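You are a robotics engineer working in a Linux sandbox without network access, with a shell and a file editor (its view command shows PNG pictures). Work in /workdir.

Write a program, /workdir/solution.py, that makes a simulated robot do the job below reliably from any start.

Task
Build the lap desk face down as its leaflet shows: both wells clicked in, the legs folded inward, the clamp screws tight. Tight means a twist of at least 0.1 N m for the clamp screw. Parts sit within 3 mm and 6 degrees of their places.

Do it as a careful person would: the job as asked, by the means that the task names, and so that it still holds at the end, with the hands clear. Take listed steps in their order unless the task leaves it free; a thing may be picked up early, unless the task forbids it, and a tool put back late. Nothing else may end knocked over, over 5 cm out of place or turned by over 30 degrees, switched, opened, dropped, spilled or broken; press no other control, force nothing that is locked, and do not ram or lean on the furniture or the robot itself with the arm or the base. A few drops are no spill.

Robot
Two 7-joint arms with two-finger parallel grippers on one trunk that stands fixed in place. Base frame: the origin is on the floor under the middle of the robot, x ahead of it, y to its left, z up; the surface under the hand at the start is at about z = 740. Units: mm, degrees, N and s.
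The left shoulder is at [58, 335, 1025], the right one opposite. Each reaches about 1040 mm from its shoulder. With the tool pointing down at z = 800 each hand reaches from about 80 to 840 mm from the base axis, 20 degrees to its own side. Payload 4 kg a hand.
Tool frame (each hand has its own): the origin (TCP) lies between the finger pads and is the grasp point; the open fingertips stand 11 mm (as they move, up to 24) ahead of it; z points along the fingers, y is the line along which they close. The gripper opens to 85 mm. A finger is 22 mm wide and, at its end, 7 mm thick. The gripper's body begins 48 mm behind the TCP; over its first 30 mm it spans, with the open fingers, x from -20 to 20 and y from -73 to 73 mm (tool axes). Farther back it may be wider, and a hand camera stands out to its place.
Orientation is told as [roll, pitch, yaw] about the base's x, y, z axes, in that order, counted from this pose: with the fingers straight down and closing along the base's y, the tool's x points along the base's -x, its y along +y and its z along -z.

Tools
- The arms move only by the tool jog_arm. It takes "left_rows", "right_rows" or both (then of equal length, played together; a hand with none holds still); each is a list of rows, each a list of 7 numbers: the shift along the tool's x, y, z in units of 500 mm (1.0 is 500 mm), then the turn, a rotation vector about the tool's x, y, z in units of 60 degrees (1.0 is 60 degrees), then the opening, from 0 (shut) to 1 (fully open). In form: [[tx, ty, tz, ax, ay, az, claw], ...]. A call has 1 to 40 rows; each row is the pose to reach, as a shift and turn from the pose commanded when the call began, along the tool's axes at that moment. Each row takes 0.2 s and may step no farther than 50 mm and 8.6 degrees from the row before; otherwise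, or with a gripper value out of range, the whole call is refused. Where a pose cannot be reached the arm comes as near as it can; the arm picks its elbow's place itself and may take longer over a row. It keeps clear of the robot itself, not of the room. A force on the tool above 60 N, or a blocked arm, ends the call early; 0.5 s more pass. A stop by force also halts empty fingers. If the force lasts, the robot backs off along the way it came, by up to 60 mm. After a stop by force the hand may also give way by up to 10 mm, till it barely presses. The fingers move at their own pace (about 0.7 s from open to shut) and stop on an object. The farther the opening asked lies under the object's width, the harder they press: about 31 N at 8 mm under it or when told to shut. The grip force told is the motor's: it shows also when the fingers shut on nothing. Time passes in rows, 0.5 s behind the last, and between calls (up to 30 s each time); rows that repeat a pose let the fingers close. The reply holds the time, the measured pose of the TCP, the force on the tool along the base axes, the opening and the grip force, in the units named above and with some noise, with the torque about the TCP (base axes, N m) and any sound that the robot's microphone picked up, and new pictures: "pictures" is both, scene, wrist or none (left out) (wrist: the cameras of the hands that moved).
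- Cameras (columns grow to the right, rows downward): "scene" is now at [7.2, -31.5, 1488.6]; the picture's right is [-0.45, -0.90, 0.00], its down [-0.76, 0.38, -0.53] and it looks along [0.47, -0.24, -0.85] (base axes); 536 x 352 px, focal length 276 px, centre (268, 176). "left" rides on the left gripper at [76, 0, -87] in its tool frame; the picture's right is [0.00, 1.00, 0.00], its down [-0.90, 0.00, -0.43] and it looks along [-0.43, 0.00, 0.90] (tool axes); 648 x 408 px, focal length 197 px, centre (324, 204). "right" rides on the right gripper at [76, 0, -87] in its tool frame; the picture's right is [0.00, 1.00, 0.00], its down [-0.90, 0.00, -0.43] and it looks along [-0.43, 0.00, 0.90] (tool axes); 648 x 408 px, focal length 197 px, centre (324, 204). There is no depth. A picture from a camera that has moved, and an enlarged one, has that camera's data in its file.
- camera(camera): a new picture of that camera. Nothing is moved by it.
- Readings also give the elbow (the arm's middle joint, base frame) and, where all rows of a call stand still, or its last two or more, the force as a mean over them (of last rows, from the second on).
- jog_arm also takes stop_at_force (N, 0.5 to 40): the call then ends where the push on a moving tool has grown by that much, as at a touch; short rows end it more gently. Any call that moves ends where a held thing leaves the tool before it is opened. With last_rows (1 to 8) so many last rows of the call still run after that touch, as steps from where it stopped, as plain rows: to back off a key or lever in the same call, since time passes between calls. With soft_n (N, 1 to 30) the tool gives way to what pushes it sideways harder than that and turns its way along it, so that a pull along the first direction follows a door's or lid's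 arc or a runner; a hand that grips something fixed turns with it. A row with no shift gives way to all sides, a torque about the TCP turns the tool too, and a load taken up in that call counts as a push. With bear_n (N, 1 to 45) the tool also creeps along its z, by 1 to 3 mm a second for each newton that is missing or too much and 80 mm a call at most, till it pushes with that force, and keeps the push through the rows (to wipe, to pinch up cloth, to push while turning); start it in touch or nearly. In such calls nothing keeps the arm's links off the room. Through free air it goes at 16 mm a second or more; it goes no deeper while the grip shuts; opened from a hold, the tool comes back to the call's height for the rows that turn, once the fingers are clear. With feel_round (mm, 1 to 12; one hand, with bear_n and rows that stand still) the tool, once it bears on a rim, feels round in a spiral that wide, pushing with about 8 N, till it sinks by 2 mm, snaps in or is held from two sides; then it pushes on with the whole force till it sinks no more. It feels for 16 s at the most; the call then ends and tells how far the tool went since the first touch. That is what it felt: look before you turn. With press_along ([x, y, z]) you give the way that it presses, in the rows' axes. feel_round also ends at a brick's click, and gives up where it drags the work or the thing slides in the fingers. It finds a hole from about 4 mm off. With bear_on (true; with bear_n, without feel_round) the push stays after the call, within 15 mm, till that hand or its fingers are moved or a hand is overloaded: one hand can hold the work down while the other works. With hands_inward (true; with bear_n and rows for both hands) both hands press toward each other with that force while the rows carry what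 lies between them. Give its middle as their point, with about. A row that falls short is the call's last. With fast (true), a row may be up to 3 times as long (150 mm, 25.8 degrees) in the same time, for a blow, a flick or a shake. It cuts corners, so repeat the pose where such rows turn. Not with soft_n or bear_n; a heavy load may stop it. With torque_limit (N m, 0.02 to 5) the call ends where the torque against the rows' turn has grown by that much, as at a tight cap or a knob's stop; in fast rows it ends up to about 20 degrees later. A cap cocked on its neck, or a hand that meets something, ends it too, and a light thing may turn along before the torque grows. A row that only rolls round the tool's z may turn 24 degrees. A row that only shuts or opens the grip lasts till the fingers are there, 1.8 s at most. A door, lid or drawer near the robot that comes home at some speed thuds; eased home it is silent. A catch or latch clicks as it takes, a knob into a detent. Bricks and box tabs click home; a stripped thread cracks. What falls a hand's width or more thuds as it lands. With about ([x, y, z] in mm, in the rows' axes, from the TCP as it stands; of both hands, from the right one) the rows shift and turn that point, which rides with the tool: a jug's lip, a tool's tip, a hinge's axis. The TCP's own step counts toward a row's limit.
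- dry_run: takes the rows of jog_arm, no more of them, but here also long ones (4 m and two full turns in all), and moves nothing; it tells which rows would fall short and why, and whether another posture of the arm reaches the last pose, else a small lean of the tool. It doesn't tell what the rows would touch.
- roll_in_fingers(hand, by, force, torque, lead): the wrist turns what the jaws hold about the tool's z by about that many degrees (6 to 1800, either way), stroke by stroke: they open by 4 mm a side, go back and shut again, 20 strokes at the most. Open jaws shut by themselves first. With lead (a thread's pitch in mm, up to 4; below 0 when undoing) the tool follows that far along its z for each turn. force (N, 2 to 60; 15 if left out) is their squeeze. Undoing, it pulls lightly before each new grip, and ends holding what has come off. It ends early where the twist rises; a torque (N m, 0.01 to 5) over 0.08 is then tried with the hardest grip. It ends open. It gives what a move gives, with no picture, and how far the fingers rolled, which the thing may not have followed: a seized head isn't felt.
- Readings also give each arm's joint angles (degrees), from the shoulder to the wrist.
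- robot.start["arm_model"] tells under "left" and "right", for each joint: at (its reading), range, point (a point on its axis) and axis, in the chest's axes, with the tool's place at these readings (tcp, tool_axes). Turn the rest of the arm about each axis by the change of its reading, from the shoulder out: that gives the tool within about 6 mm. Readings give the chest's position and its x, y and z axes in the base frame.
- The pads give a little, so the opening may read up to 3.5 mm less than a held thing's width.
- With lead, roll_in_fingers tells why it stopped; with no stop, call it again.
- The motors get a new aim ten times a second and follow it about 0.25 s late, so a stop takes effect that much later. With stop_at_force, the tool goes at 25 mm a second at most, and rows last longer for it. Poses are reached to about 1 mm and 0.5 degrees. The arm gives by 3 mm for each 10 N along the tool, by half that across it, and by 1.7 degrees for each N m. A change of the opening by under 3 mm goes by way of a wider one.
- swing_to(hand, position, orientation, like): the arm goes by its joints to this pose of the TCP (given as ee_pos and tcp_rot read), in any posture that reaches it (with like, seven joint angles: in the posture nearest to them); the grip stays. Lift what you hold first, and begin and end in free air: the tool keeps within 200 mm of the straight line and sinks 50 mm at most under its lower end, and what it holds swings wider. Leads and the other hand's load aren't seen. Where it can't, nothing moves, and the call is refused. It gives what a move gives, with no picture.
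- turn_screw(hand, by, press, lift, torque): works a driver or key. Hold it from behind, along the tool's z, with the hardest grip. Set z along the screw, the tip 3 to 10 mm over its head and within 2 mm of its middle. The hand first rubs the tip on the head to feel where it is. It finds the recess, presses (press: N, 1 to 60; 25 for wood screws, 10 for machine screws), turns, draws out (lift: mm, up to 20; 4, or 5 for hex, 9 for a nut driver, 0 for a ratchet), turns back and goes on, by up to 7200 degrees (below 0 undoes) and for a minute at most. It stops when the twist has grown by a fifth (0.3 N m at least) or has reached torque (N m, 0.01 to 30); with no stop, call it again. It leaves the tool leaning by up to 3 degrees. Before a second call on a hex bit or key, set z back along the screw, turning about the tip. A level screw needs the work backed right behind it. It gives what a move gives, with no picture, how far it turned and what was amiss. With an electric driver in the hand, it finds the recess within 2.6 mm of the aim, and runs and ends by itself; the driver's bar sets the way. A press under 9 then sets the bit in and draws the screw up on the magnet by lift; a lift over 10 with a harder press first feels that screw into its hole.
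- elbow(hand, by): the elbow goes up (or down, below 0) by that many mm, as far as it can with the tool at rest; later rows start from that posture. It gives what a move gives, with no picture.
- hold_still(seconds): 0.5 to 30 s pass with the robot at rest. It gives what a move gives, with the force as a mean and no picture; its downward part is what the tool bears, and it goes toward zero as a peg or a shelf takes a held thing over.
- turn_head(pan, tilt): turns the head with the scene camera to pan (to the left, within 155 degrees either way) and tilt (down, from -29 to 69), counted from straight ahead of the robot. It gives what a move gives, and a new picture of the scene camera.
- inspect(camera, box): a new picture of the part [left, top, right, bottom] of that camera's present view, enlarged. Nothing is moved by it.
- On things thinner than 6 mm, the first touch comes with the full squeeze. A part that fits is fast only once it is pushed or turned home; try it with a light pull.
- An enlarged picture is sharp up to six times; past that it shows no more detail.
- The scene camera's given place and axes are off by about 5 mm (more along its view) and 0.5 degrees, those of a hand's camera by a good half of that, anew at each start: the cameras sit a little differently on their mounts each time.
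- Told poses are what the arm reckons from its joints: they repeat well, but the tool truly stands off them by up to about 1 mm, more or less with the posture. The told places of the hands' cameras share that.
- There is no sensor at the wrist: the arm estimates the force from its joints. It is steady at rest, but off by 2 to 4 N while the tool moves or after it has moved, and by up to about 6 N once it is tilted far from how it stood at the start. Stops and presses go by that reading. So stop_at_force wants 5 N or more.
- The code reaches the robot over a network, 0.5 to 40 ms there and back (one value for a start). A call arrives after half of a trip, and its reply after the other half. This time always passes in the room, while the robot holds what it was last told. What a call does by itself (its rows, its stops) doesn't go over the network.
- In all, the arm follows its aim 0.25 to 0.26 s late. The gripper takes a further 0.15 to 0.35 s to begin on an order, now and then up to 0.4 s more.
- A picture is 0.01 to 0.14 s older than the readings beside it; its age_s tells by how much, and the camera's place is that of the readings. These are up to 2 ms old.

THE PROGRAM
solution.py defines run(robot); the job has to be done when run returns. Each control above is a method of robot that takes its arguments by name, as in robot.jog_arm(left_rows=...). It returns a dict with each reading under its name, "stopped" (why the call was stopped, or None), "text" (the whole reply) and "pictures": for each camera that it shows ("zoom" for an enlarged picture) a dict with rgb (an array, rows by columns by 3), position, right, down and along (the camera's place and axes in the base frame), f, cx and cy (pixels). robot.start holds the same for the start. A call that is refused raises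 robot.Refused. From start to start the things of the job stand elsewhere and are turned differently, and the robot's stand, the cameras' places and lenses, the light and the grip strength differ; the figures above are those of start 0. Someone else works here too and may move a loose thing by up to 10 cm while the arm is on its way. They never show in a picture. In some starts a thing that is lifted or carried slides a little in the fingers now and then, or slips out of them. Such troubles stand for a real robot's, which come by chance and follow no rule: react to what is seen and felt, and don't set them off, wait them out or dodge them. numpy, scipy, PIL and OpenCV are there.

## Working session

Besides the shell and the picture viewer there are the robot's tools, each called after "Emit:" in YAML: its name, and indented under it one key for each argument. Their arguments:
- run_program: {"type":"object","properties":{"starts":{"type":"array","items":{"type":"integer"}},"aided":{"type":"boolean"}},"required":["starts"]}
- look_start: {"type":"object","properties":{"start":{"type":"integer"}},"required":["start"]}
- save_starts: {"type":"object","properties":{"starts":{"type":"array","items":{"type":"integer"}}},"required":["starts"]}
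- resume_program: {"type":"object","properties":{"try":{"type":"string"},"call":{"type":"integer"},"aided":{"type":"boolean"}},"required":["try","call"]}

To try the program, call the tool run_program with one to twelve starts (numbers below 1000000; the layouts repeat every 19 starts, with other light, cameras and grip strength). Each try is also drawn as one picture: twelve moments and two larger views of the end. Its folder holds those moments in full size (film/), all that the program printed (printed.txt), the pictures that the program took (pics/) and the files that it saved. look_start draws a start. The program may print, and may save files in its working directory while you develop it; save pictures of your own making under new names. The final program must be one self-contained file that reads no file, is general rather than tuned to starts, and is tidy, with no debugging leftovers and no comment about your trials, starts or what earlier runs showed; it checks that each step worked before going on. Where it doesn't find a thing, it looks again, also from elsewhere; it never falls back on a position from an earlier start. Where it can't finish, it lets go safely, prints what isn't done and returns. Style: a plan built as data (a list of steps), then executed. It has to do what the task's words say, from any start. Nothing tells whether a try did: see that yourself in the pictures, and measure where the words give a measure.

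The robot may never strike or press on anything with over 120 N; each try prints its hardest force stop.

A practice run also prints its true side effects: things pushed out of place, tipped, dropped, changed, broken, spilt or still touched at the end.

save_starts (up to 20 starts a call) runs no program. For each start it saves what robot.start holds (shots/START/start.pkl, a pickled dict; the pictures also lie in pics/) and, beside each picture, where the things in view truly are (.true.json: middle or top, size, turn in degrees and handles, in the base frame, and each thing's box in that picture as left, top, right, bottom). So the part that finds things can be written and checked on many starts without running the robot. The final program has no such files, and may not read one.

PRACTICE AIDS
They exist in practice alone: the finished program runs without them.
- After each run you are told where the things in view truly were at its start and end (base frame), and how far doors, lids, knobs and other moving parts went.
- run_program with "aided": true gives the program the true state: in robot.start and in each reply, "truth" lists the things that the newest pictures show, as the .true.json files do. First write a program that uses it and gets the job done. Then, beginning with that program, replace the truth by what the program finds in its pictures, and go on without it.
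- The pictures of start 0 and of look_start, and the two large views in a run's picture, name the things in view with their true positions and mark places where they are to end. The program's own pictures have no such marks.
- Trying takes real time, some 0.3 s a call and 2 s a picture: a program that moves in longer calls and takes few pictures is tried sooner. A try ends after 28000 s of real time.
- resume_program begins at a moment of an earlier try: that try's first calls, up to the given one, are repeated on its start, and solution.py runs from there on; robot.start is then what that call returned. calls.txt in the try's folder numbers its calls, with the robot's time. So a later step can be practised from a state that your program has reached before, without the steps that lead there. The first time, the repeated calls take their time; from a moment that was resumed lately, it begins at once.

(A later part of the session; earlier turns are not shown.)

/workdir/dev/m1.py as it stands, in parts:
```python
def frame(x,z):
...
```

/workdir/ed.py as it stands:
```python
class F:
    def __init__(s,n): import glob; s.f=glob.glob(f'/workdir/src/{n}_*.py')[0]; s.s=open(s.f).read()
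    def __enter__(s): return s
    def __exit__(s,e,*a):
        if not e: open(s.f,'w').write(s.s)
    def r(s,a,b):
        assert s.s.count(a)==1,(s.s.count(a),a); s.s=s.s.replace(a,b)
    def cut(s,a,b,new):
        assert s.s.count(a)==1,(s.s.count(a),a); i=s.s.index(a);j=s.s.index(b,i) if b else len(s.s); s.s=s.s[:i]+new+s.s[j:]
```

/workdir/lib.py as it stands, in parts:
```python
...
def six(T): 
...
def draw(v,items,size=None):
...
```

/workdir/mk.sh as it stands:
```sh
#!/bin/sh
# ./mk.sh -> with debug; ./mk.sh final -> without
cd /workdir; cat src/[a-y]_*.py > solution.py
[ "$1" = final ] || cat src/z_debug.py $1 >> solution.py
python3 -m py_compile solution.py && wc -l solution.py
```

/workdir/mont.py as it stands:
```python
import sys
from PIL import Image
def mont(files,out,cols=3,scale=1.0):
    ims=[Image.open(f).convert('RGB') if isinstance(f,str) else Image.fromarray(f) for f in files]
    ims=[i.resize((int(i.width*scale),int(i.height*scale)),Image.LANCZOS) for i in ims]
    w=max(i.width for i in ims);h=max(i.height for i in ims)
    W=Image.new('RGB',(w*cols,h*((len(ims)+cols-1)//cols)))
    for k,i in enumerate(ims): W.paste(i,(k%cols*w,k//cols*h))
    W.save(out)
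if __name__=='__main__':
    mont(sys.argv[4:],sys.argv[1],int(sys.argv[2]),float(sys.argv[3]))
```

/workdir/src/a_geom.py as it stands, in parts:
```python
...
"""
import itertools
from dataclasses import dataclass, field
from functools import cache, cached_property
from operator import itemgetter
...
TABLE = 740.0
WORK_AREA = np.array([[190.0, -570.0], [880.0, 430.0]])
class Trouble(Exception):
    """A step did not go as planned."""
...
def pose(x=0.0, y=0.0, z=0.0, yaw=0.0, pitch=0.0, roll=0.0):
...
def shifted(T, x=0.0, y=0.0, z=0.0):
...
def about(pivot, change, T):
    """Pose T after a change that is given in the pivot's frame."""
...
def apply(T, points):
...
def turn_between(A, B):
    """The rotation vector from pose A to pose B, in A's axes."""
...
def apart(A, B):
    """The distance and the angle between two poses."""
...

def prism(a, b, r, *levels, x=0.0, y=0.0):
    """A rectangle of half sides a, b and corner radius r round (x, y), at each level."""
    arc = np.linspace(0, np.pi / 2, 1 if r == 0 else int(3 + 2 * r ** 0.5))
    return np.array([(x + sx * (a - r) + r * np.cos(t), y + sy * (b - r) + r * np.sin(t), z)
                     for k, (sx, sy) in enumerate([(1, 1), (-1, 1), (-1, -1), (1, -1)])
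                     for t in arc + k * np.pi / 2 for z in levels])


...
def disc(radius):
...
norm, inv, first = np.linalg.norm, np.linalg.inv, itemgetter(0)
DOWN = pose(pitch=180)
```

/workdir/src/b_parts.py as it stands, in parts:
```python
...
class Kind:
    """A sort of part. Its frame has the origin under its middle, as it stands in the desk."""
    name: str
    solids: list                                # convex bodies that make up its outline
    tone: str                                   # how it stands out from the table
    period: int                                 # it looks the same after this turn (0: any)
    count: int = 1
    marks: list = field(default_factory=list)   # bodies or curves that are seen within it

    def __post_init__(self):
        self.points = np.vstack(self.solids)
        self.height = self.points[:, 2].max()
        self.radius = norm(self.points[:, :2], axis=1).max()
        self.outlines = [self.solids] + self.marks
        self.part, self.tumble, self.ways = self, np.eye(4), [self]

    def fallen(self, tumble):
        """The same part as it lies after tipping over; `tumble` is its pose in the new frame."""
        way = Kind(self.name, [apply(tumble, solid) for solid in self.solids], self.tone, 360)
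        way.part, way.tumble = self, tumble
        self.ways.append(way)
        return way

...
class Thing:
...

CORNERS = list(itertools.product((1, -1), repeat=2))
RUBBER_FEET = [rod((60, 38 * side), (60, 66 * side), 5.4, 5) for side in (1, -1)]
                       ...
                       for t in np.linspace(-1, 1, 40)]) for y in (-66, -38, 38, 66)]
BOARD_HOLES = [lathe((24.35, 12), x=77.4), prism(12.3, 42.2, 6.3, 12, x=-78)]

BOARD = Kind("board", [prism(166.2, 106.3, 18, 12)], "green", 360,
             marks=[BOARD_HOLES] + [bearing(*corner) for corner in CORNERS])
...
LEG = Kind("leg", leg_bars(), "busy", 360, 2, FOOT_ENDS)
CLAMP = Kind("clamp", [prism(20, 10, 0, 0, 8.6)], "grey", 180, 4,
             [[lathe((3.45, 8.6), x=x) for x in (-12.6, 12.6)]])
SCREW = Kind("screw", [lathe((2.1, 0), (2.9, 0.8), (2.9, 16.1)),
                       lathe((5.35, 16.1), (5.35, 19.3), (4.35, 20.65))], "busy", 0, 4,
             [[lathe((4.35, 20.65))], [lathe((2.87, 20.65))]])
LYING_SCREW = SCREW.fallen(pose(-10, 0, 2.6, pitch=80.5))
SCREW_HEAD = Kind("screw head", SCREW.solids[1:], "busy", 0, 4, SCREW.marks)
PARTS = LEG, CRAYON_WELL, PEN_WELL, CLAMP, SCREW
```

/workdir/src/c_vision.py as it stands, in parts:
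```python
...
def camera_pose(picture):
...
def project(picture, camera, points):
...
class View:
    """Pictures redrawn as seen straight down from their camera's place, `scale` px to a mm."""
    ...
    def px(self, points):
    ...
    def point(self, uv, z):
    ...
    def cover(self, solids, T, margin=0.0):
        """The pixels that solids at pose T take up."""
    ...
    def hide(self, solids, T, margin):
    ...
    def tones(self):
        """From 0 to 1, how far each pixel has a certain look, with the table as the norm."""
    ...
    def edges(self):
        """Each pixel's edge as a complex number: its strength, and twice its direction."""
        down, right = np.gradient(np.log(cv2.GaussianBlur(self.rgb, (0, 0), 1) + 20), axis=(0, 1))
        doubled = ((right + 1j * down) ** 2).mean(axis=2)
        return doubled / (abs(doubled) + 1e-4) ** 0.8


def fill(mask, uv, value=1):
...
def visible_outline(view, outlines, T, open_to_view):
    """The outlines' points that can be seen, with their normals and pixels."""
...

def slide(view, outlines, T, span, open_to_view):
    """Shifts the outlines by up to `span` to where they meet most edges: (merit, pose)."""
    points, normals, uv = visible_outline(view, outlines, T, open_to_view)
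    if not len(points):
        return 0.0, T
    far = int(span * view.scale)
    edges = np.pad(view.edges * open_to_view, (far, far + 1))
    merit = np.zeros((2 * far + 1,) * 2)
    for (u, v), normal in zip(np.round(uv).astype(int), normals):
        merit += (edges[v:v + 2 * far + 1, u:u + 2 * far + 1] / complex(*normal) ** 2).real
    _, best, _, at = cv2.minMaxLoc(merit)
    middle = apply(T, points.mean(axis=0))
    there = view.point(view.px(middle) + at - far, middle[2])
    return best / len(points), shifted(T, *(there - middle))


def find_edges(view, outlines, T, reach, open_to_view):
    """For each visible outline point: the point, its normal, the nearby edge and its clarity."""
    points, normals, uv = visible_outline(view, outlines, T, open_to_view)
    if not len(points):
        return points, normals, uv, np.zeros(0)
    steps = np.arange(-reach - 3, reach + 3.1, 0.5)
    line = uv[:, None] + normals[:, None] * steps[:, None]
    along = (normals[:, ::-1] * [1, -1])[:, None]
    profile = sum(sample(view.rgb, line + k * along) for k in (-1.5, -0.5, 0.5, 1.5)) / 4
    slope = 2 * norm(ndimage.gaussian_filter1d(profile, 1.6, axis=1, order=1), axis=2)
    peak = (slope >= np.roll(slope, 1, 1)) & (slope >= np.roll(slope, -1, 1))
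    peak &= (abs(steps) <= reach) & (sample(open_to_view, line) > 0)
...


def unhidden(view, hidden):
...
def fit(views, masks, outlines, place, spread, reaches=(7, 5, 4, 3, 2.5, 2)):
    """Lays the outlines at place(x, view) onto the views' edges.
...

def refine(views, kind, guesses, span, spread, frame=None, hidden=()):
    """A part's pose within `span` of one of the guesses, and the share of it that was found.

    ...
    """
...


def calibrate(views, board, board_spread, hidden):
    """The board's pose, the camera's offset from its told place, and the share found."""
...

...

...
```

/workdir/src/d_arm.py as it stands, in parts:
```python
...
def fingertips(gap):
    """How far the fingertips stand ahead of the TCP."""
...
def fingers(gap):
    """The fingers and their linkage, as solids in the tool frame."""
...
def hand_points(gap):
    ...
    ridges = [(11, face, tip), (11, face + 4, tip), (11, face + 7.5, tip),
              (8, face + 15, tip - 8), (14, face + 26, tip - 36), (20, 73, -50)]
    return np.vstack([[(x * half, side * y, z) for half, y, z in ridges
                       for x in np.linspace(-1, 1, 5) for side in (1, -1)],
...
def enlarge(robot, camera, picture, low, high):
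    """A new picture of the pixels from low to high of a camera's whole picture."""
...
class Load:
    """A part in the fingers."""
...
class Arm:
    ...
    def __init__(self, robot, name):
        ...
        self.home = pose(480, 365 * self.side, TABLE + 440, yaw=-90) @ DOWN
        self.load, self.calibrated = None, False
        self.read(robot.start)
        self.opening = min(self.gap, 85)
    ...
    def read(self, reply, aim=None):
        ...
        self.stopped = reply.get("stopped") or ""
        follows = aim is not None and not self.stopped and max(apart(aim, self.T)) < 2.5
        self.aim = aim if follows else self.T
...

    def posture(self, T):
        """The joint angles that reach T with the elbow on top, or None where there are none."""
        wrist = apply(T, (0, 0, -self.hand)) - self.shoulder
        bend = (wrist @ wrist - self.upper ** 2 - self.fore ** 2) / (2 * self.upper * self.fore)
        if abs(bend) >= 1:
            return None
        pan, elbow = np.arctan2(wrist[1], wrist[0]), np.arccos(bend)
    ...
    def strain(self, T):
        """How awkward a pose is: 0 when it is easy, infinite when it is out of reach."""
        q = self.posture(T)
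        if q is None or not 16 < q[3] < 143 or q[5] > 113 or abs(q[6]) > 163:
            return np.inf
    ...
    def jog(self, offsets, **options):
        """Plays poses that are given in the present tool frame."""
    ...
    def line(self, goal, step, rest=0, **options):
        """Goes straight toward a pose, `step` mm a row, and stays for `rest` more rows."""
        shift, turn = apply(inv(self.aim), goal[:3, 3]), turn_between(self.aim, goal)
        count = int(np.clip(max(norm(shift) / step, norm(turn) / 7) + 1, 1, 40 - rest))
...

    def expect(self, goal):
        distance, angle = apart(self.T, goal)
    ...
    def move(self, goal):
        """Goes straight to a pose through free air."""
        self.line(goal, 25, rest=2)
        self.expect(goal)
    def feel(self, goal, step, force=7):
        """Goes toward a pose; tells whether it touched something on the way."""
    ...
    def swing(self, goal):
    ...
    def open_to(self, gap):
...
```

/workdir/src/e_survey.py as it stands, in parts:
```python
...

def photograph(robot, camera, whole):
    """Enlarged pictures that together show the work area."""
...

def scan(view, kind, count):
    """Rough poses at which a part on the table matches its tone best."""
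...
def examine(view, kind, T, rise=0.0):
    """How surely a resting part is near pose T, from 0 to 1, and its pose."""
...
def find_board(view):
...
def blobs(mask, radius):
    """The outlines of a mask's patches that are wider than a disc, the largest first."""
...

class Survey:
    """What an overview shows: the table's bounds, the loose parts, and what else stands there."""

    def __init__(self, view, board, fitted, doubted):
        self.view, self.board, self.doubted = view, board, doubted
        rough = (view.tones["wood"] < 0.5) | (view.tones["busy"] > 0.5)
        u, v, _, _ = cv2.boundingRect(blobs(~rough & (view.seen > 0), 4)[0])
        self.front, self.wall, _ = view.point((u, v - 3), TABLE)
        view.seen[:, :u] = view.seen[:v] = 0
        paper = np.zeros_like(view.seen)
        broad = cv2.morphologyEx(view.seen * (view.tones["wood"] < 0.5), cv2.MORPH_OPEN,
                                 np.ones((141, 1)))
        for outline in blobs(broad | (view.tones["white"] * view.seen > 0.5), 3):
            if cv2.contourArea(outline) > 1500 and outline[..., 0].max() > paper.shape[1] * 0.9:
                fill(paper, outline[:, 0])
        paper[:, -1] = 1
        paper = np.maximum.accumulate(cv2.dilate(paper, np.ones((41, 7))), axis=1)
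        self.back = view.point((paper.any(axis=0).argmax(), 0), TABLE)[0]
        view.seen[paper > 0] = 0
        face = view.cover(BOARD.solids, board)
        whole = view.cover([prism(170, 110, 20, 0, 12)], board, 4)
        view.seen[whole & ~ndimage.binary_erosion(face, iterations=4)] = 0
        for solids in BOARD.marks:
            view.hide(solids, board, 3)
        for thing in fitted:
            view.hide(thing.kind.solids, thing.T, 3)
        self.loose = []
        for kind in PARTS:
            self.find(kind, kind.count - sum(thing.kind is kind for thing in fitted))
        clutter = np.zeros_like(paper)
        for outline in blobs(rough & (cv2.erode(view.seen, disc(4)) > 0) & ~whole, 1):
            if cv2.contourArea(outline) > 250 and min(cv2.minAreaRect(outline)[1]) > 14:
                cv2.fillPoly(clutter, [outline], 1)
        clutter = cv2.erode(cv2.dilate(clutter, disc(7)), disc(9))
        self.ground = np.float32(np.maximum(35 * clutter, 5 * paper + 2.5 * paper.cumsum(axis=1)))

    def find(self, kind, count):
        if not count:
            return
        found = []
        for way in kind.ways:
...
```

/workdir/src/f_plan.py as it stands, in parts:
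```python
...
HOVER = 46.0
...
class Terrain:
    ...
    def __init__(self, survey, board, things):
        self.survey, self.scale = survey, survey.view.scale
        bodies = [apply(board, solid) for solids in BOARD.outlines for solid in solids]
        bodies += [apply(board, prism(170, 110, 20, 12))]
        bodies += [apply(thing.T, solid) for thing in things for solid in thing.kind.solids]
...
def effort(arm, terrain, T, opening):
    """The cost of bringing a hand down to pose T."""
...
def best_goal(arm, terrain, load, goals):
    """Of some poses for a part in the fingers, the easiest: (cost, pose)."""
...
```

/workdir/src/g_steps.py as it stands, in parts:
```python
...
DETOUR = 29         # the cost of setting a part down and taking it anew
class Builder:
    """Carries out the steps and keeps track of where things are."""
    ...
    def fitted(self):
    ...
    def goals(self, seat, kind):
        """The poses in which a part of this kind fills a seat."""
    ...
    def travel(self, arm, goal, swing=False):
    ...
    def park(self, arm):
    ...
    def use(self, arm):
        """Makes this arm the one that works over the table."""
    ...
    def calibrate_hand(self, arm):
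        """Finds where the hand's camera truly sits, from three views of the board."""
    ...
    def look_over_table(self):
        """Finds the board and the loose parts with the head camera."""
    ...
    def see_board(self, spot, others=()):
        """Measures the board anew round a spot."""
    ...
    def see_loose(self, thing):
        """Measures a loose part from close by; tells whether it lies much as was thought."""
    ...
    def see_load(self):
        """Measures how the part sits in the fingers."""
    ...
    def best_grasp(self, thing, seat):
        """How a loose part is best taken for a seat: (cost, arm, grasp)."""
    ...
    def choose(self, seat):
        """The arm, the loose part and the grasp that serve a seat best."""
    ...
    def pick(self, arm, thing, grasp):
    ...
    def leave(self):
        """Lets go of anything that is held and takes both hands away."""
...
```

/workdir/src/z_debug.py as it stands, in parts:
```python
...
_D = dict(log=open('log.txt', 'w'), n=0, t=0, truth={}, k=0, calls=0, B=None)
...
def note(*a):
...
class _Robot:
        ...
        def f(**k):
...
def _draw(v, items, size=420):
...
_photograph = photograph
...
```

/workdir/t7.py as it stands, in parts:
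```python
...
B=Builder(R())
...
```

```bash
cd /workdir && cp -r src dev/src_032
cat > e2.py <<'E'
from ed import F
with F('a') as f:
    f.r('''def prism(''','''def between(A, B, share):
    """The pose that lies a share of the way from A to B."""
    T = pose(*apply(inv(A), B[:3, 3]) * share)
    T[:3, :3] = Rotation.from_rotvec(turn_between(A, B) * share, degrees=True).as_matrix()
    return A @ T


def prism(''')
    f.r('import itertools\n','import itertools\nfrom contextlib import suppress\n')
with F('b') as f:
    f.r('''that are seen within it
''','''that are seen within it
    fine: list = field(default_factory=list)    # curves that are seen only from close by
''')
    f.cut('    def fallen(','        way.part,','''    def fallen(self, tumble, fine):
        """The same part as it lies after tipping over; `tumble` is its pose in the new frame."""
        way = Kind(self.name, [apply(tumble, solid) for solid in self.solids], self.tone, 360,
                   fine=[apply(tumble, curve) for curve in fine])
''')
    f.r('''CORNERS = ''','''def ridge(radius, level, spread, count):
    """The stretch of a ring round a screw that is on top when the screw lies."""
    return np.array([(-radius * np.cos(t), radius * np.sin(t), level)
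                     for t in np.linspace(-spread, spread, count)])


CORNERS = ''')
    f.r('''BOARD_HOLES = ''','''SCREW_RIDGES = [ridge(2.8, z + 0.5, 0.7, 6) for z in range(1, 15)]
SCREW_RIDGES += [ridge(5.35, z, 1.2, 20) for z in (16.1, 19.3)]
BOARD_HOLES = ''')
    f.r('pitch=80.5))','pitch=80.5), SCREW_RIDGES)')
with F('c') as f:
    f.r('''        return doubled / (abs(doubled) + 1e-4) ** 0.8''','''        return np.complex64(doubled / (abs(doubled) + 1e-4) ** 0.8)''')
    f.cut('def slide(','def find_edges(','''def slide(view, outlines, T, span, open_to_view, rail):
    """Shifts the outlines by up to `span` to where they meet most edges: (merit, pose).

    With a rail, they are shifted only along its x axis.
    """
    points, normals, uv = visible_outline(view, outlines, T, open_to_view)
    if not len(points):
        return 0.0, T
    far, uv = int(span * view.scale), np.round(uv).astype(int)
    (u, v), (width, height) = uv.min(axis=0), np.ptp(uv, axis=0) + 1
    wanted = np.zeros((height, width), np.complex64)
    wanted[uv[:, 1] - v, uv[:, 0] - u] = (normals @ [1, 1j]) ** 2
    edges = np.pad(view.edges * open_to_view, far)[v:v + height + 2 * far, u:u + width + 2 * far]
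    merit = cv2.matchTemplate(*(np.dstack([z.real, z.imag]) for z in (edges, wanted)), cv2.TM_CCORR)
    if rail is not None:
        aside = (np.dstack(np.indices(merit.shape)[::-1]) - far) @ rail[:2, 1]
        merit[abs(aside) > 1.2 * view.scale] = 0
    _, best, _, at = cv2.minMaxLoc(merit)
    middle = apply(T, points.mean(axis=0))
    there = view.point(view.px(middle) + at - far, middle[2])
    return best / len(points), shifted(T, *(there - middle))


''')
    f.cut('def refine(','def calibrate(','''def refine(views, kind, guesses, span, spread, hand=None, hidden=()):
    """A part's pose within `span` of one of the guesses, and the share of it that was found.

    `spread` holds x, y, z, yaw, pitch, roll in the base's axes, or those of a hand that holds it.
    """
    masks = [unhidden(view, hidden) for view in views]
    outlines = kind.outlines + kind.fine if views[0].scale > 3 else kind.outlines
    _, T = max((slide(views[0], outlines, T, span, masks[0], hand) for T in guesses), key=first)
    pivot = np.eye(4) if hand is None else hand.copy()
    pivot[:3, 3] = kind.middle(T)
    x, score = fit(views, masks, outlines, lambda x, _: about(pivot, pose(*x), T), spread)
    return about(pivot, pose(*x), T), score


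''')
with F('d') as f:
    f.r('''              (8, face + 15, tip - 8), (14, face + 26, tip - 36), (20, 73, -50)]
''','''              (8, face + 15, tip - 8), (11, face + 20, tip - 22), (14, face + 26, tip - 36),
              (20, 73, -50)] + [(11, face + 4, tip - back) for back in (8, 16, 24)]
''')
    f.r('''        self.load, self.calibrated = None, False
''','''        self.load, self.calibrated, self.clicked = None, False, False
''')
    f.r('''        follows = ''','''        self.clicked |= "snap" in reply.get("text", "")
        follows = ''')
    f.cut('    def posture(','        lift = ','''    def posture(self, T):
        """The joint angles that come nearest to T with the elbow on top."""
        wrist = apply(T, (0, 0, -self.hand)) - self.shoulder
        bend = (wrist @ wrist - self.upper ** 2 - self.fore ** 2) / (2 * self.upper * self.fore)
        pan, elbow = np.arctan2(wrist[1], wrist[0]), np.arccos(bend.clip(-1, 1))
''')
    f.r('''        if q is None or not 16 < q[3] < 143 or q[5] > 113 or abs(q[6]) > 163:''',
        '''        if not (16 < q[3] < 143 and abs(q[4]) < 100 and 15 < q[5] < 113 and abs(q[6]) < 163):''')
    f.cut('        shift, turn = apply(inv(self.aim)','    def expect(','''        distance, angle = apart(self.aim, goal)
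        count = int(np.clip(max(distance / step, angle / 7) + 1, 1, 40 - rest))
        shares = np.r_[np.arange(1, count + 1) / count, [1] * rest]
        self.jog([inv(self.aim) @ between(self.aim, goal, share) for share in shares], **options)

''')
    f.r('''        """Goes straight to a pose through free air."""
''','''        """Goes straight to a pose through free air; short swings keep the elbow on top."""
        count = int(apart(self.aim, goal)[1] / 13)
        for T in [between(self.aim, goal, k / count) for k in range(1, count + 1)]:
            if self.strain(T) < np.inf:
                self.swing(T)
''')
with F('e') as f:
    f.cut('def photograph(','def scan(','''def photograph(robot, name, lens, camera):
    """Enlarged pictures that together show the work area."""
    area = prism(*np.ptp(WORK_AREA, axis=0) / 2, 0, TABLE) + [*WORK_AREA.mean(axis=0), 0]
    uv = project(lens, camera, area).clip(0, lens["rgb"].shape[1::-1])
    low, high = uv.min(axis=0), uv.max(axis=0)
    size = (high - low) / [2.75, 1.88]
    corners = [low + (high - low - size) * [i, j] for i in (0, 0.5, 1) for j in (0, 1)]
    return [enlarge(robot, name, lens, corner, corner + size) for corner in corners]


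def overview(pictures, camera):
    return View(pictures, camera, *WORK_AREA, TABLE + 5, 1.2)


''')
    f.cut('class Survey:',None,'''class Survey:
    """What overviews show: the table's bounds, the loose parts, and what else stands there.

    The first overview is that of the head.
    """

    def __init__(self, views, board, fitted, doubted):
        self.views, self.board, self.doubted = views, board, doubted
        head = views[0]
        rough = (head.tones["wood"] < 0.5) | (head.tones["busy"] > 0.5)
        u, v, _, _ = cv2.boundingRect(blobs(~rough & (head.seen > 0), 4)[0])
        self.front, self.wall, _ = head.point((u, v - 3), TABLE)
        for view in views:
            view.seen[:, :u] = view.seen[:v] = 0
        paper = find_leaflet(head)
        self.back = head.point((paper.any(axis=0).argmax(), 0), TABLE)[0]
        for view in views:
            face = ndimage.binary_erosion(view.cover(BOARD.solids, board), iterations=4)
            view.seen[(paper > 0) | view.cover([BOARD_RIM], board, 4) & ~face] = 0
            for solids in BOARD.marks:
                view.hide(solids, board, 3)
            for thing in fitted:
                view.hide(thing.kind.solids, thing.T, 3)
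        self.loose = []
        for kind in PARTS:
            self.find(kind, kind.count - sum(thing.kind.part is kind for thing in fitted))
        rough &= (cv2.erode(head.seen, disc(4)) > 0) & ~head.cover([BOARD_RIM], board, 4)
        clutter = np.zeros_like(paper)
        for outline in blobs(rough, 1):
            if cv2.contourArea(outline) > 250 and min(cv2.minAreaRect(outline)[1]) > 14:
                cv2.fillPoly(clutter, [outline], 1)
        clutter = cv2.erode(cv2.dilate(clutter, disc(7)), disc(9))
        self.ground = np.float32(np.maximum(35 * clutter, 5 * paper + 2.5 * paper.cumsum(axis=1)))

    def find(self, kind, count):
        """Adds the likeliest `count` parts of a kind to the loose ones."""
        if not count:
            return
        found = []
        for view, way in itertools.product(self.views, kind.ways):
            for T in scan(view, way, 3 * count + (24 if kind is SCREW else 1)):
                middle = way.middle(T)
                if (abs(apply(inv(self.board), middle)) < BOARD_RIM.max(axis=0))[:2].all():
                    T = shifted(T, *view.point(view.px(middle), middle[2] + 12) - middle)
                sureness, T = examine(view, way, T)
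                doubts = sum(thing.kind.part is kind and apart(T, thing.T)[0] < 15
                             for thing in self.doubted)
                found.append(Thing(way, T, sureness * 0.6 ** doubts * 0.75 ** (way is not kind)))
        taken = []
        for thing in sorted(found, key=lambda thing: -thing.sureness):
            if thing.sureness > 0.1 and all(apart(thing.T, other.T)[0] > 15 for other in taken):
                taken.append(thing)
        self.loose += taken[:count]
        for view, thing in itertools.product(self.views, taken[:count]):
            view.hide(thing.kind.solids, thing.T, 3)

''')
    f.r('''class Survey:''','''def find_leaflet(view):
    """The pixels of the leaflet that stands at the back, and of all that is behind it."""
    paper = np.zeros_like(view.seen)
    broad = cv2.morphologyEx(view.seen * (view.tones["wood"] < 0.5), cv2.MORPH_OPEN,
                             np.ones((141, 1)))
    for outline in blobs(broad | (view.tones["white"] * view.seen > 0.5), 3):
        if cv2.contourArea(outline) > 1500 and outline[..., 0].max() > paper.shape[1] * 0.9:
            fill(paper, outline[:, 0])
    paper[:, -1] = 1
    return np.maximum.accumulate(cv2.dilate(paper, np.ones((41, 7))), axis=1)


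class Survey:''')
with F('b') as f:
    f.r('BOARD_HOLES = ','BOARD_RIM = prism(170, 110, 20, 0, 12)\nBOARD_HOLES = ')
with F('f') as f:
    f.r('survey.view.scale','survey.views[0].scale')
    f.r('apply(board, prism(170, 110, 20, 12))','apply(board, BOARD_RIM)')
E
python3 e2.py && cat t6.py t7.py; ls runs/032_*/survey*.pkl | wc -l
```

```text
from lib import *
for f in sys.argv[1:]:
    d=pickle.load(open(f,'rb'));t0=time.time()
    v=overview(d['pics'],d['off']);S=Survey(v,d['board'],[Thing(KINDS[n],T) for n,T in d['fitted']],[])
    print(f[5:],round(time.time()-t0,1),[('L' if t.kind is LYING_SCREW else 's',*six(t.T)[[0,1,3]].round().astype(int).tolist(),round(t.sureness,2)) for t in sorted(S.dbg.get(SCREW,[]),key=lambda t:-t.sureness)[:11]])
from lib import *
print([ (s[:,2].min().round(2),s[:,0].min().round(1),s[:,0].max().round(1)) for s in LYING_SCREW.solids], apply(LYING_SCREW.tumble,(0,0,17.7)))
st=pickle.load(open('shots/7/start.pkl','rb'))
class R:
    start=st
    def camera(s,camera): return st
B=Builder(R())
d=pickle.load(open('runs/026_start7/survey4.pkl','rb'));B.board=d['board']
steps=plan(B.board);seats=list(dict.fromkeys(s.seat for s in steps));B.filled=seats[:8]
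B.survey=Survey(overview(d['pics'],d['off']),d['board'],[Thing(KINDS[n],T) for n,T in d['fitted']],[])
for a in B.arms:a.calibrated=True
th=B.survey.loose[0]
for seat in seats[8:]:
  out=[]
  for yaw in range(0,360,45):
    th.T=pose(560,-280,TABLE,yaw=yaw);t0=time.time();c,a,g=B.best_grasp(th,seat)
    L=Load(th.kind,inv(g.T),g.width);cc,goal=best_goal(a,B.terrain(th),L,B.goals(seat,th.kind))
    out.append(f"{yaw}:{c:.0f}{a.name[0]} {six(g.T@DOWN)[4]:.0f} ins{cc:.0f} y{six(goal@g.T@DOWN)[3]:.0f}")
  print(seat.name,out,round(time.time()-t0,2))
47
```

```bash
cd /workdir && cat > e3.py <<'E'
from ed import F
with F('b') as f:
    f.r('''    def alike(self, T):''','''    def patch(self, margin):
        """Points just over the ground that the part covers, and a margin round it."""
        (x, y, _), (u, v, _) = self.points.min(axis=0) - margin, self.points.max(axis=0) + margin
        return np.mgrid[x:u:7, y:v:7, 1:2].reshape(3, -1).T

    def alike(self, T):''')
with F('d') as f:
    f.r('''    width: float
''','''    width: float
    origin: np.ndarray  # where it was taken from
''')
with F('g') as f:
    f.r('''    clicks: bool = False
''','''    clicks: bool = False
    outlook: tuple = None   # once a part has been over it: an arm, and a pose to look from
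''')
    f.cut('    def look_over_table(','    def see_board(','''    def look_over_table(self, thoroughly):
        """Finds the board and the loose parts with the head; thoroughly, also with the hands."""
        for arm in sorted(self.arms, key=lambda arm: arm is not self.arm):
            self.park(arm)
        arm, load = self.arm, self.arm.load
        lens = self.robot.turn_head(pan=0, tilt=58)["pictures"]["scene"]
        head = camera_pose(lens)
        pictures = photograph(self.robot, "scene", lens, head)
        views = [overview(pictures, head @ self.head_offset)]
        board = find_board(views[0])
        if self.survey and apart(board, self.board)[1] > 90:
            board = board @ pose(yaw=180)
        self.board = board
        if not self.survey or thoroughly and not load:
            self.calibrate_hand(arm)
            _, offset, _ = calibrate(views, self.board, (0.3, 0.3, 0.01, 0.1), self.fitted())
            self.head_offset = self.head_offset @ offset
            views = [overview(pictures, head @ self.head_offset)]
        if thoroughly and not load:
            views += map(self.look_from_hand, sorted(self.arms, key=lambda other: other is not arm))
        held = [Thing(load.kind, arm.T @ load.T)] if load else []
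        self.survey = Survey(views, self.board, self.fitted() + held, self.doubted)

    def look_from_hand(self, arm):
        """An overview from the far side, which shows what is hidden from the head."""
        self.use(arm)
        self.travel(arm, pose(540, 180 * arm.side - 30, TABLE + 340, yaw=180) @ DOWN)
        arm.open_to(85)
        camera = arm.T @ arm.mount
        view = overview(photograph(self.robot, arm.name, arm.lens, camera), camera)
        view.hide(fingers(arm.gap), arm.T, 10)
        return view

''')
    f.r('if score < 0.42:','if score < 0.38:')
    f.cut('    def see_load(','    # taking and fitting','''    def see_load(self):
        """Measures how the part sits in the fingers; tells whether it was made out."""
        arm, kind = self.arm, self.arm.load.kind
        before, pads = arm.T @ arm.load.T, arm.T @ pose(z=fingertips(arm.load.width) - 3)
        span = 6 + 0.45 * kind.radius
        view = arm.look_at(apply(before, kind.points), span + 3)
        T, score = refine([view], kind, [before], 1.5, (1, 0.5, 0.4, 1, 0, 0), arm.T)
        if score < 0.9:
            sags = [pose(z=z) for z in (0, 3, 7, 11)]
            if kind is LEG:
                sags = [pose(roll=droop * np.sign(arm.load.T[1, 3])) for droop in range(0, 16, 3)]
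            guesses = [about(pads, pose(pitch=pitch) @ sag, before)
                       for pitch in (0, -4, 4, -9, 9, -15, 15, -23, 23) for sag in sags]
            U, rival = refine([view], kind, guesses, span, (3, 0.5, 3, 1, 8, 2 * (kind is LEG)),
                              arm.T)
            if rival > score + 0.1:
                T, score = U, rival
        if score < 0.45:
            return False
        droop = turn_between(pads, T @ inv(before) @ pads)[0]     # levels out as the part lands
        arm.load.T = inv(arm.T) @ about(pads, pose(roll=-droop), T)
        return True

''')
    f.r('Load(thing.kind, inv(grasp.T), grasp.width)','Load(thing.kind, inv(grasp.T), grasp.width, thing.T)')
    f.cut('    def pick(','    # tightening','''    def pick(self, arm, thing, grasp):
        """Takes a loose part, unless it proves to lie otherwise; a grasp that fails is noted."""
        self.use(arm)
        self.failed.append(thing.T @ grasp.T)
        self.travel(arm, shifted(thing.T @ grasp.T, z=HOVER))
        arm.open_to(max(grasp.opening, 24))
        if self.see_loose(thing):
            self.grip(thing, grasp)
        self.failed.pop()
        if arm.load:
            arm.line(shifted(arm.aim, z=HOVER + 12 * (thing.kind is LEG)), 10)

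    def grip(self, thing, grasp):
        arm, goal = self.arm, thing.T @ grasp.T
        arm.open_to(grasp.opening)
        arm.line(shifted(goal, z=HOVER - 10), 10)
        if arm.feel(goal, 4) and arm.T[2, 3] > goal[2, 3] + 1.5:
            raise Trouble(f"something is in the way of the {thing.kind.name}")
        arm.open_to(0)
        if abs(arm.gap - grasp.width) > 2.5:
            arm.open_to(grasp.opening)
            raise Trouble(f"the fingers did not get the {thing.kind.name}")
        self.survey.loose.remove(thing)
        arm.load, arm.clicked = Load(thing.kind, inv(arm.T) @ thing.T, grasp.width, thing.T), False
        arm.load.T[1, 3] = inv(grasp.T)[1, 3]

    def release(self):
        load, self.arm.load = self.arm.load, None
        self.arm.open_to(load.width + 8)

    def free_spot(self, seat):
        """A pose on the table for the part in the fingers, from which it can go to its seat."""
        arm, load, terrain = self.arm, self.arm.load, self.terrain()
        under, around = load.kind.patch(6), load.kind.patch(32)
        spots = [pose(x, y, TABLE, yaw=yaw) for x in range(250, 680, 25)
                 for y in range(-400, 260, 25) for yaw in range(0, 360, 30)]
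        spots = [T for T in spots if terrain.bare(apply(T, under))]
        spots.sort(key=lambda T: terrain.cost(apply(T, around)) + norm(T[:2, 3] - (430, 0)) / 20)
        options = []
        for spot in [load.origin] + spots:
            cost, _ = best_goal(arm, terrain, load, [spot])
            if cost < 20:
                cost += self.best_grasp(Thing(load.kind, spot), seat)[0] if seat else 0
                options.append((cost, spot))
            if len(options) > 60 or len(options) > 11 and min(map(first, options)) < DETOUR:
                break
        return min(options, key=first, default=(0, load.origin))[1]

    def set_down(self, seat=None):
        arm, load, goal = self.arm, self.arm.load, self.free_spot(seat)
        self.travel(arm, shifted(goal @ inv(load.T), z=HOVER + 10))
        if not arm.feel(shifted(goal @ inv(load.T), z=4), 5):
            arm.feel(shifted(goal @ inv(load.T), z=-4), 1, 5)
        self.release()
        self.survey.loose.append(Thing(load.kind, goal))

    def insert(self, seat):
        """Lowers the part in the fingers into its seat; tells whether it went home."""
        arm, load = self.arm, self.arm.load
        cost, goal = best_goal(arm, self.terrain(), load, self.goals(seat, load.kind))
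        if cost >= DETOUR:
            return False
        on_board = inv(self.board) @ goal
        seat.outlook = arm, shifted(goal @ inv(load.T), z=35)
        self.travel(arm, shifted(goal @ inv(load.T), z=HOVER))
        if not self.see_load():
            return False
        self.see_board(goal[:3, 3], [Thing(load.kind, arm.T @ load.T)])
        home = self.board @ on_board @ inv(load.T)
        if effort(arm, self.terrain(), home, load.width + 8) >= DETOUR + 5:
            return False
        arm.line(shifted(home, z=HOVER - 10), 8)
        if not arm.feel(shifted(home, z=seat.depth + 4), 4):
            arm.feel(shifted(home, z=-4), 1.5)
        press = dict(bear_n=seat.push, press_along=(-arm.T[2, :3]).tolist())
        if not arm.clicked and (seat.clicks or arm.T[2, 3] > home[2, 3] + 1.5):
            arm.jog([np.eye(4)] * 8, **press)
        if not arm.clicked and arm.T[2, 3] > home[2, 3] + 3 and load.kind is not LEG:
            arm.jog([np.eye(4)] * 8, feel_round=2, **press)
        return arm.clicked or arm.T[2, 3] < home[2, 3] + 3

    def check_seat(self, seat):
        """Tells by eye whether a part sits in its seat; one that lies askew counts as loose."""
        (arm, above), seat.outlook = seat.outlook, None
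        self.use(arm)
        self.travel(arm, above)
        self.see_board(apply(self.board, seat.T[:3, 3]), [Thing(seat.kind, self.board @ seat.T)])
        goal, kind = self.board @ seat.T, SCREW_HEAD if seat.kind is SCREW else seat.kind
        view = arm.look_at(apply(goal, kind.points), 12)
        T, score = refine([view], kind, [goal], 8, (1, 1, 0.5, 2 * bool(kind.period), 1, 1))
        if score < 0.45:
            return False
        in_place = norm(kind.middle(T) - kind.middle(goal)) < 1.8 and apart(T, goal)[1] < 4
        home = in_place and (seat.pressed or arm.clicked or not seat.clicks)
        self.survey.loose = [thing for thing in self.survey.loose if apart(thing.T, T)[0] > 12]
        if not home:
            self.survey.loose.append(Thing(seat.kind, T))
        return home

    def fit(self, seat):
        """Takes a loose part to its seat, by way of a free spot if one grasp cannot do it."""
        for _ in range(15):
            if self.arm.load:
                seat.pressed = any(self.insert(seat) for _ in range(2))
                if seat.pressed:
                    self.release()
                else:
                    seat.outlook = None
                    self.set_down(seat)
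            elif not seat.outlook:
                self.pick(*self.choose(seat))
            elif self.check_seat(seat):
                self.filled.append(seat)
                return
            elif seat.pressed:
                seat.pressed = False
                raise Trouble(f"{seat.name} does not sit right")
        raise Trouble(f"{seat.name} does not go in")

''')
    f.r('''    outlook: tuple = None ''','''    pressed: bool = False   # a part has been felt to go home
    outlook: tuple = None ''')
    f.r('self.filled, self.blocked,','self.filled, self.failed,')
    f.r('for B in self.blocked','for B in self.failed')
    f.cut('    def leave(',None,'''    def leave(self):
        """Lets go of anything that is held, if need be on the spot, and takes the hand away."""
        arm, mishaps = self.arm, (Trouble, self.robot.Refused)
        with suppress(*mishaps):
            if arm.load:
                self.set_down()
        with suppress(*mishaps):
            if arm.load:
                arm.feel(shifted(arm.T, z=TABLE - arm.T[2, 3]), 5)
                self.release()
        with suppress(*mishaps):
            self.park(arm)

''')
with F('h') as f:
    f.r('failures < 4','failures < 8')
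    f.r('look_over_table()','look_over_table(thoroughly=failures % 3 == 2)')
with F('z') as f:
    f.r('''    _D['pics'] = _photograph(*a); return _D['pics']''','''    p = _photograph(*a)
    if a[1] == 'scene': _D['pics'] = []
    _D['pics'].append([{**q, 'rgb': cv2.imencode('.png', np.uint8(q['rgb']))[1]} for q in p]); return p''')
    f.r('''            cv2.imwrite(f"survey{_D['k']}.jpg", _draw(S.view, [(t.kind, t.T) for t in S.loose], 1092).transpose(1, 0, 2)[::-1, ::-1, ::-1])''',
        '''            for n, v in zip(('', 'b', 'c'), S.views): cv2.imwrite(f"survey{_D['k']}{n}.jpg", _draw(v, [(t.kind, t.T) for t in S.loose], 1092).transpose(1, 0, 2)[::-1, ::-1, ::-1])
            note('   truth', [(t['name'][-5:], *map(int, t['centre']), t['tilt']) for t in _D['struth'] if t['name'] in _NAMES and not any(apart(pose(*t['centre']), pose(*f.kind.middle(f.T)))[0] < 8 for f in self.fitted())] if _D['k'] > 1 else '')''')
    f.r("off=self.head_offset,","cams=[v.camera for v in S.views], truth=_D['struth'],")
    f.r("""            h = k.get('hand')""","""            if name == 'turn_head': _D['struth'] = r.get('truth') or []
            h = k.get('hand')""")
    f.r("'release')","'release', 'grip')")
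E
python3 e3.py && ./mk.sh && cat > t9.py <<'E'
from lib import *
class A:
    def look_at(s,*a): return s.v
B=Builder.__new__(Builder)
_r=refine;log=[]
def refine(*a,**k):
    r=_r(*a,**k);log.append(r);return r
for f in sys.argv[1:]:
    d=load(f'runs/{f}.pkl');a=B.arm=A();a.v=d['views'][0];a.T=d['tool'];k=d['kind']
    a.load=Load(k,inv(a.T)@d['guesses'][0],d['gap'],None);t0=time.time();log.clear()
    ok=B.see_load();T=a.T@a.load.T
    print(f,k.name,ok,[round(s,2) for _,s in log],k.middle(T),six(T)[3:],'TRUE',d['true']['centre'],d['true']['tilt'],round(time.time()-t0,1),'s')
E
python3 t9.py 032_start13/see005 032_start13/see008 032_start13/see036 032_start7/see017 032_start7/see026 032_start18/see017 032_start18/see011 032_start18/see029 032_start16/see142
```

```text
1426 solution.py
032_start13/see005 pen well True [] [ 338.39 -132.8   791.91] [-89.89  -0.02   0.21] TRUE [339.0, -133.0, 793.0] 0 0.4 s
032_start13/see008 pen well True [] [ 335.38 -124.67  796.17] [-91.03  16.96  -4.74] TRUE [335.0, -125.0, 797.0] 18 0.5 s
032_start13/see036 clamp True [] [287.88  87.13 808.87] [-90.63   0.11  -2.89] TRUE [289.0, 87.0, 810.0] 0 0.5 s
032_start7/see017 leg True [] [314.11  55.08 802.37] [-90.87   0.    -0.49] TRUE [314.0, 55.0, 804.0] 0 0.8 s
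032_start7/see026 leg True [] [315.57  55.04 800.58] [-90.7   -0.12   5.32] TRUE [316.0, 55.0, 803.0] 6 0.8 s
032_start18/see017 leg True [] [395.64  -0.47 801.99] [-91.02   0.43  -0.1 ] TRUE [395.0, 0.0, 799.0] 3 0.9 s
032_start18/see011 crayon well True [] [396.16  -2.91 795.94] [-91.05  -0.2    0.66] TRUE [396.0, -3.0, 797.0] 0 0.3 s
032_start18/see029 clamp True [] [345.36  60.52 811.03] [-91.02   0.1    0.2 ] TRUE [344.0, 60.0, 813.0] 0 0.4 s
032_start16/see142 screw True [] [ 351.91 -151.23  818.46] [162.49 -84.48   2.18] TRUE [347.0, -150.0, 817.0] 1 0.3 s
```

```bash
cd /workdir && cat > t9.py <<'E'
import lib
from lib import *
class A:
    def look_at(s,*a): return s.v
B=Builder.__new__(Builder)
_r=refine;log=[]
def rf(*a,**k):
    r=_r(*a,**k);log.append(r);return r
lib.refine=rf
def job(f):
    d=load(f);a=B.arm=A();a.v=d['views'][0];a.T=d['tool'];k=d['kind']
    a.load=Load(k,inv(a.T)@d['guesses'][0],d['gap'],None);log.clear()
    ok=B.see_load();T=a.T@a.load.T
    e=lambda T:(k.part.middle(T@k.tumble)-d['true']['centre'])@a.T[:3,:3]
    return f[5:-4],k.name,ok,[round(s,2) for _,s in log],e(d['guesses'][0]),e(log[0][0]),e(T),six(T)[3:],round(d['s'],2)
fs=[f for f in sorted(glob.glob(f'runs/{sys.argv[1]}_*/see*.pkl')) if (lambda d:d['fn']=='see_load' and len(d['guesses'])==1)(pickle.load(open(f,'rb')))]
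from multiprocessing import Pool
with Pool(2) as p: R=p.map(job,fs)
np.set_printoptions(precision=1)
for r in R:
    if abs(r[6][:2]).max()>1.2 or (len(r[3])>1 and r[3][1]>r[3][0]+.1) or not r[2]: print(*r)
for k in PARTS:
    q=[r for r in R if r[1]==k.name and abs(r[4]).max()<4]
    print(k.name,len(q),*[f"{n} {np.mean([r[i] for r in q],0)}±{np.std([r[i] for r in q],0)}" for n,i in(('prior',4),('final',6))])
E
time python3 t9.py 032
```

```text
032_start11/see030 clamp True [0.59, 0.84] [-0.1 -0.1 -1.1] [-0.3 -0.2 -0.4] [-1.7 -0.1  1.5] [-86.    0.1  -0.6] 0.58
032_start11/see057 screw True [0.57, 0.81] [0.2 0.2 1.2] [-0.4  0.2  1.1] [-0.9  0.2  1.1] [-86.6   2.8  -2.8] 0.58
032_start12/see011 crayon well True [0.98] [-1.9  0.1  1. ] [-1.5  0.   0.5] [-1.5  0.   0.5] [-87.   -0.1  -0.1] 0.98
032_start12/see035 clamp True [0.85, 0.87] [-1.6  0.3  1.1] [-2.2  0.4  1.7] [-2.2  0.4  1.7] [-86.9   0.2   0. ] 0.85
032_start13/see005 pen well True [0.16, 1.0] [-0.5  0.4 -9.2] [-1.3  0.8 -9.2] [-0.4  0.5  1.1] [-89.9  -0.    0.2] 0.16
032_start13/see008 pen well True [0.32, 0.94] [ 7.  -2.2 -6.1] [ 5.3 -2.8 -6.1] [-0.1 -0.5  0.9] [-91.   17.   -4.7] 0.32
032_start13/see030 leg True [0.51, 0.7] [-0.3  0.2 -4. ] [-0.5  0.4 -4.1] [-0.5  0.3 -3.9] [89.7  0.   1.8] 0.51
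032_start13/see036 clamp True [0.54, 0.68] [-1.2 -0.1 -1.9] [ 0.5 -0.  -1.1] [-1.1 -0.1  1.1] [-90.6   0.1  -2.9] 0.53
032_start13/see042 clamp True [0.85, 0.83] [-0.1 -0.2  0.9] [-1.2 -0.1  2. ] [-1.2 -0.1  2. ] [-90.6   0.    0.1] 0.85
032_start13/see048 clamp True [0.61, 0.83] [-0.9  0.5 -0.5] [0.2 0.6 0. ] [-1.8  0.7  2.6] [89.6  0.  -0.6] 0.61
032_start13/see054 clamp True [0.84, 0.75] [-0.4 -0.5  0.2] [-1.3 -0.6  1.3] [-1.3 -0.6  1.3] [-90.1  -0.2   0.2] 0.84
032_start14/see050 clamp True [0.82, 0.79] [-0.7 -0.6  0.9] [-1.5 -0.6  1.6] [-1.5 -0.6  1.6] [-86.4  -0.    0. ] 0.82
032_start16/see044 clamp True [0.8, 0.79] [-0.7  0.1  1. ] [-1.6 -0.3  2.3] [-1.6 -0.3  2.3] [92.4  0.2 -0.1] 0.79
032_start16/see050 clamp True [0.81, 0.79] [-0.5  0.3  0.5] [-1.6  0.   1.5] [-1.6  0.   1.5] [92.5 -0.  -0.2] 0.81
032_start16/see142 screw True [0.51, 0.77] [ 0.2  0.2 -0.1] [-0.  -0.1 -0.1] [ 2.7 -0.1 -3.1] [162.5 -84.5   2.2] 0.85
032_start17/see041 clamp True [0.86, 0.81] [-0.7  0.3  0.6] [-1.3  0.1  1.4] [-1.3  0.1  1.4] [85.3  0.1  0.1] 0.86
032_start17/see113 screw True [0.66, 0.78] [-0.2  0.1 -0.4] [-0.5  0.1 -0.3] [ 2.4  0.2 -3.2] [132.  -84.5  -1.8] 0.9
032_start18/see011 crayon well True [0.55, 0.97] [-0.1  0.1 -3.2] [ 0.9  0.4 -2.6] [-0.2  0.1  1.1] [-91.   -0.2   0.7] 0.55
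032_start18/see017 leg True [0.53, 0.83] [ 0.2  0.7 -3.9] [ 0.9  1.2 -4.1] [-0.5  0.6 -3. ] [-91.    0.4  -0.1] 0.52
032_start18/see029 clamp True [0.81, 0.78] [-0.7  0.6  0.9] [-1.3  0.5  2. ] [-1.3  0.5  2. ] [-91.    0.1   0.2] 0.81
032_start3/see047 clamp True [0.84, 0.79] [-0.9 -0.2  0.5] [-1.5 -0.1  1.3] [-1.5 -0.1  1.3] [85.8  0.3  0. ] 0.82
032_start7/see017 leg True [0.47, 0.87] [30.8 -0.2  0.5] [28.5 -0.2  0.6] [ 0.1 -0.1  1.6] [-90.9   0.   -0.5] 0.48
032_start7/see020 leg True [0.26, 0.86] [27.9  0.7 -0.2] [26.1  0.6 -0.1] [-0.8  0.6  2.9] [-90.9  -0.    5.2] 0.25
032_start7/see022 leg True [0.24, 0.86] [27.9  0.4 -0. ] [26.7  0.4  0.1] [-0.7  0.4  2.9] [-90.7  -0.2   5.3] 0.25
032_start7/see024 leg True [0.27, 0.87] [28.   0.3 -0.5] [26.2  0.3 -0.5] [-0.7  0.5  2.3] [-90.8  -0.2   5.2] 0.27
032_start7/see026 leg True [0.26, 0.88] [28.3 -0.1 -0.4] [26.8 -0.2 -0.2] [-0.4 -0.   2.4] [-90.7  -0.1   5.3] 0.26
032_start7/see029 leg True [0.34, 0.87] [27.7  2.3 -1.4] [27.6  2.6 -1.8] [0.1 0.3 2.9] [-90.4   0.    1.9] 0.34
leg 16 prior [-0.1  0.2 -0.4]±[0.5 0.3 1. ] final [0.1 0.2 0.4]±[0.5 0.3 0.9]
crayon well 10 prior [-0.5 -0.   0.4]±[0.6 0.4 1.2] final [-0.4 -0.   0.7]±[0.6 0.4 0.3]
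pen well 10 prior [0.3 0.1 0.6]±[0.4 0.3 0.4] final [0.  0.  0.8]±[0.3 0.3 0.3]
clamp 36 prior [-0.2  0.   0.5]±[0.5 0.4 0.6] final [-0.9 -0.   1.4]±[0.5 0.4 0.5]
screw 29 prior [ 0.  -0.1  0.1]±[0.3 0.4 0.4] final [ 0.2 -0.1 -0.1]±[0.7 0.5 0.9]
real	0m23.878s
user	0m44.011s
sys	0m0.931s
```

```bash
cd /workdir && cat > t10.py <<'E'
from lib import *
ims=[]
for f in ['032_start11/see030','032_start13/see048','032_start16/see044','032_start18/see029']:
    d=load(f'runs/{f}.pkl');v=d['views'][0]
    ims.append(draw(v,[(CLAMP,d['guesses'][0])],700))
mont(ims,'v/m.png',2)
E
python3 t10.py
```

```text
(no output)
```

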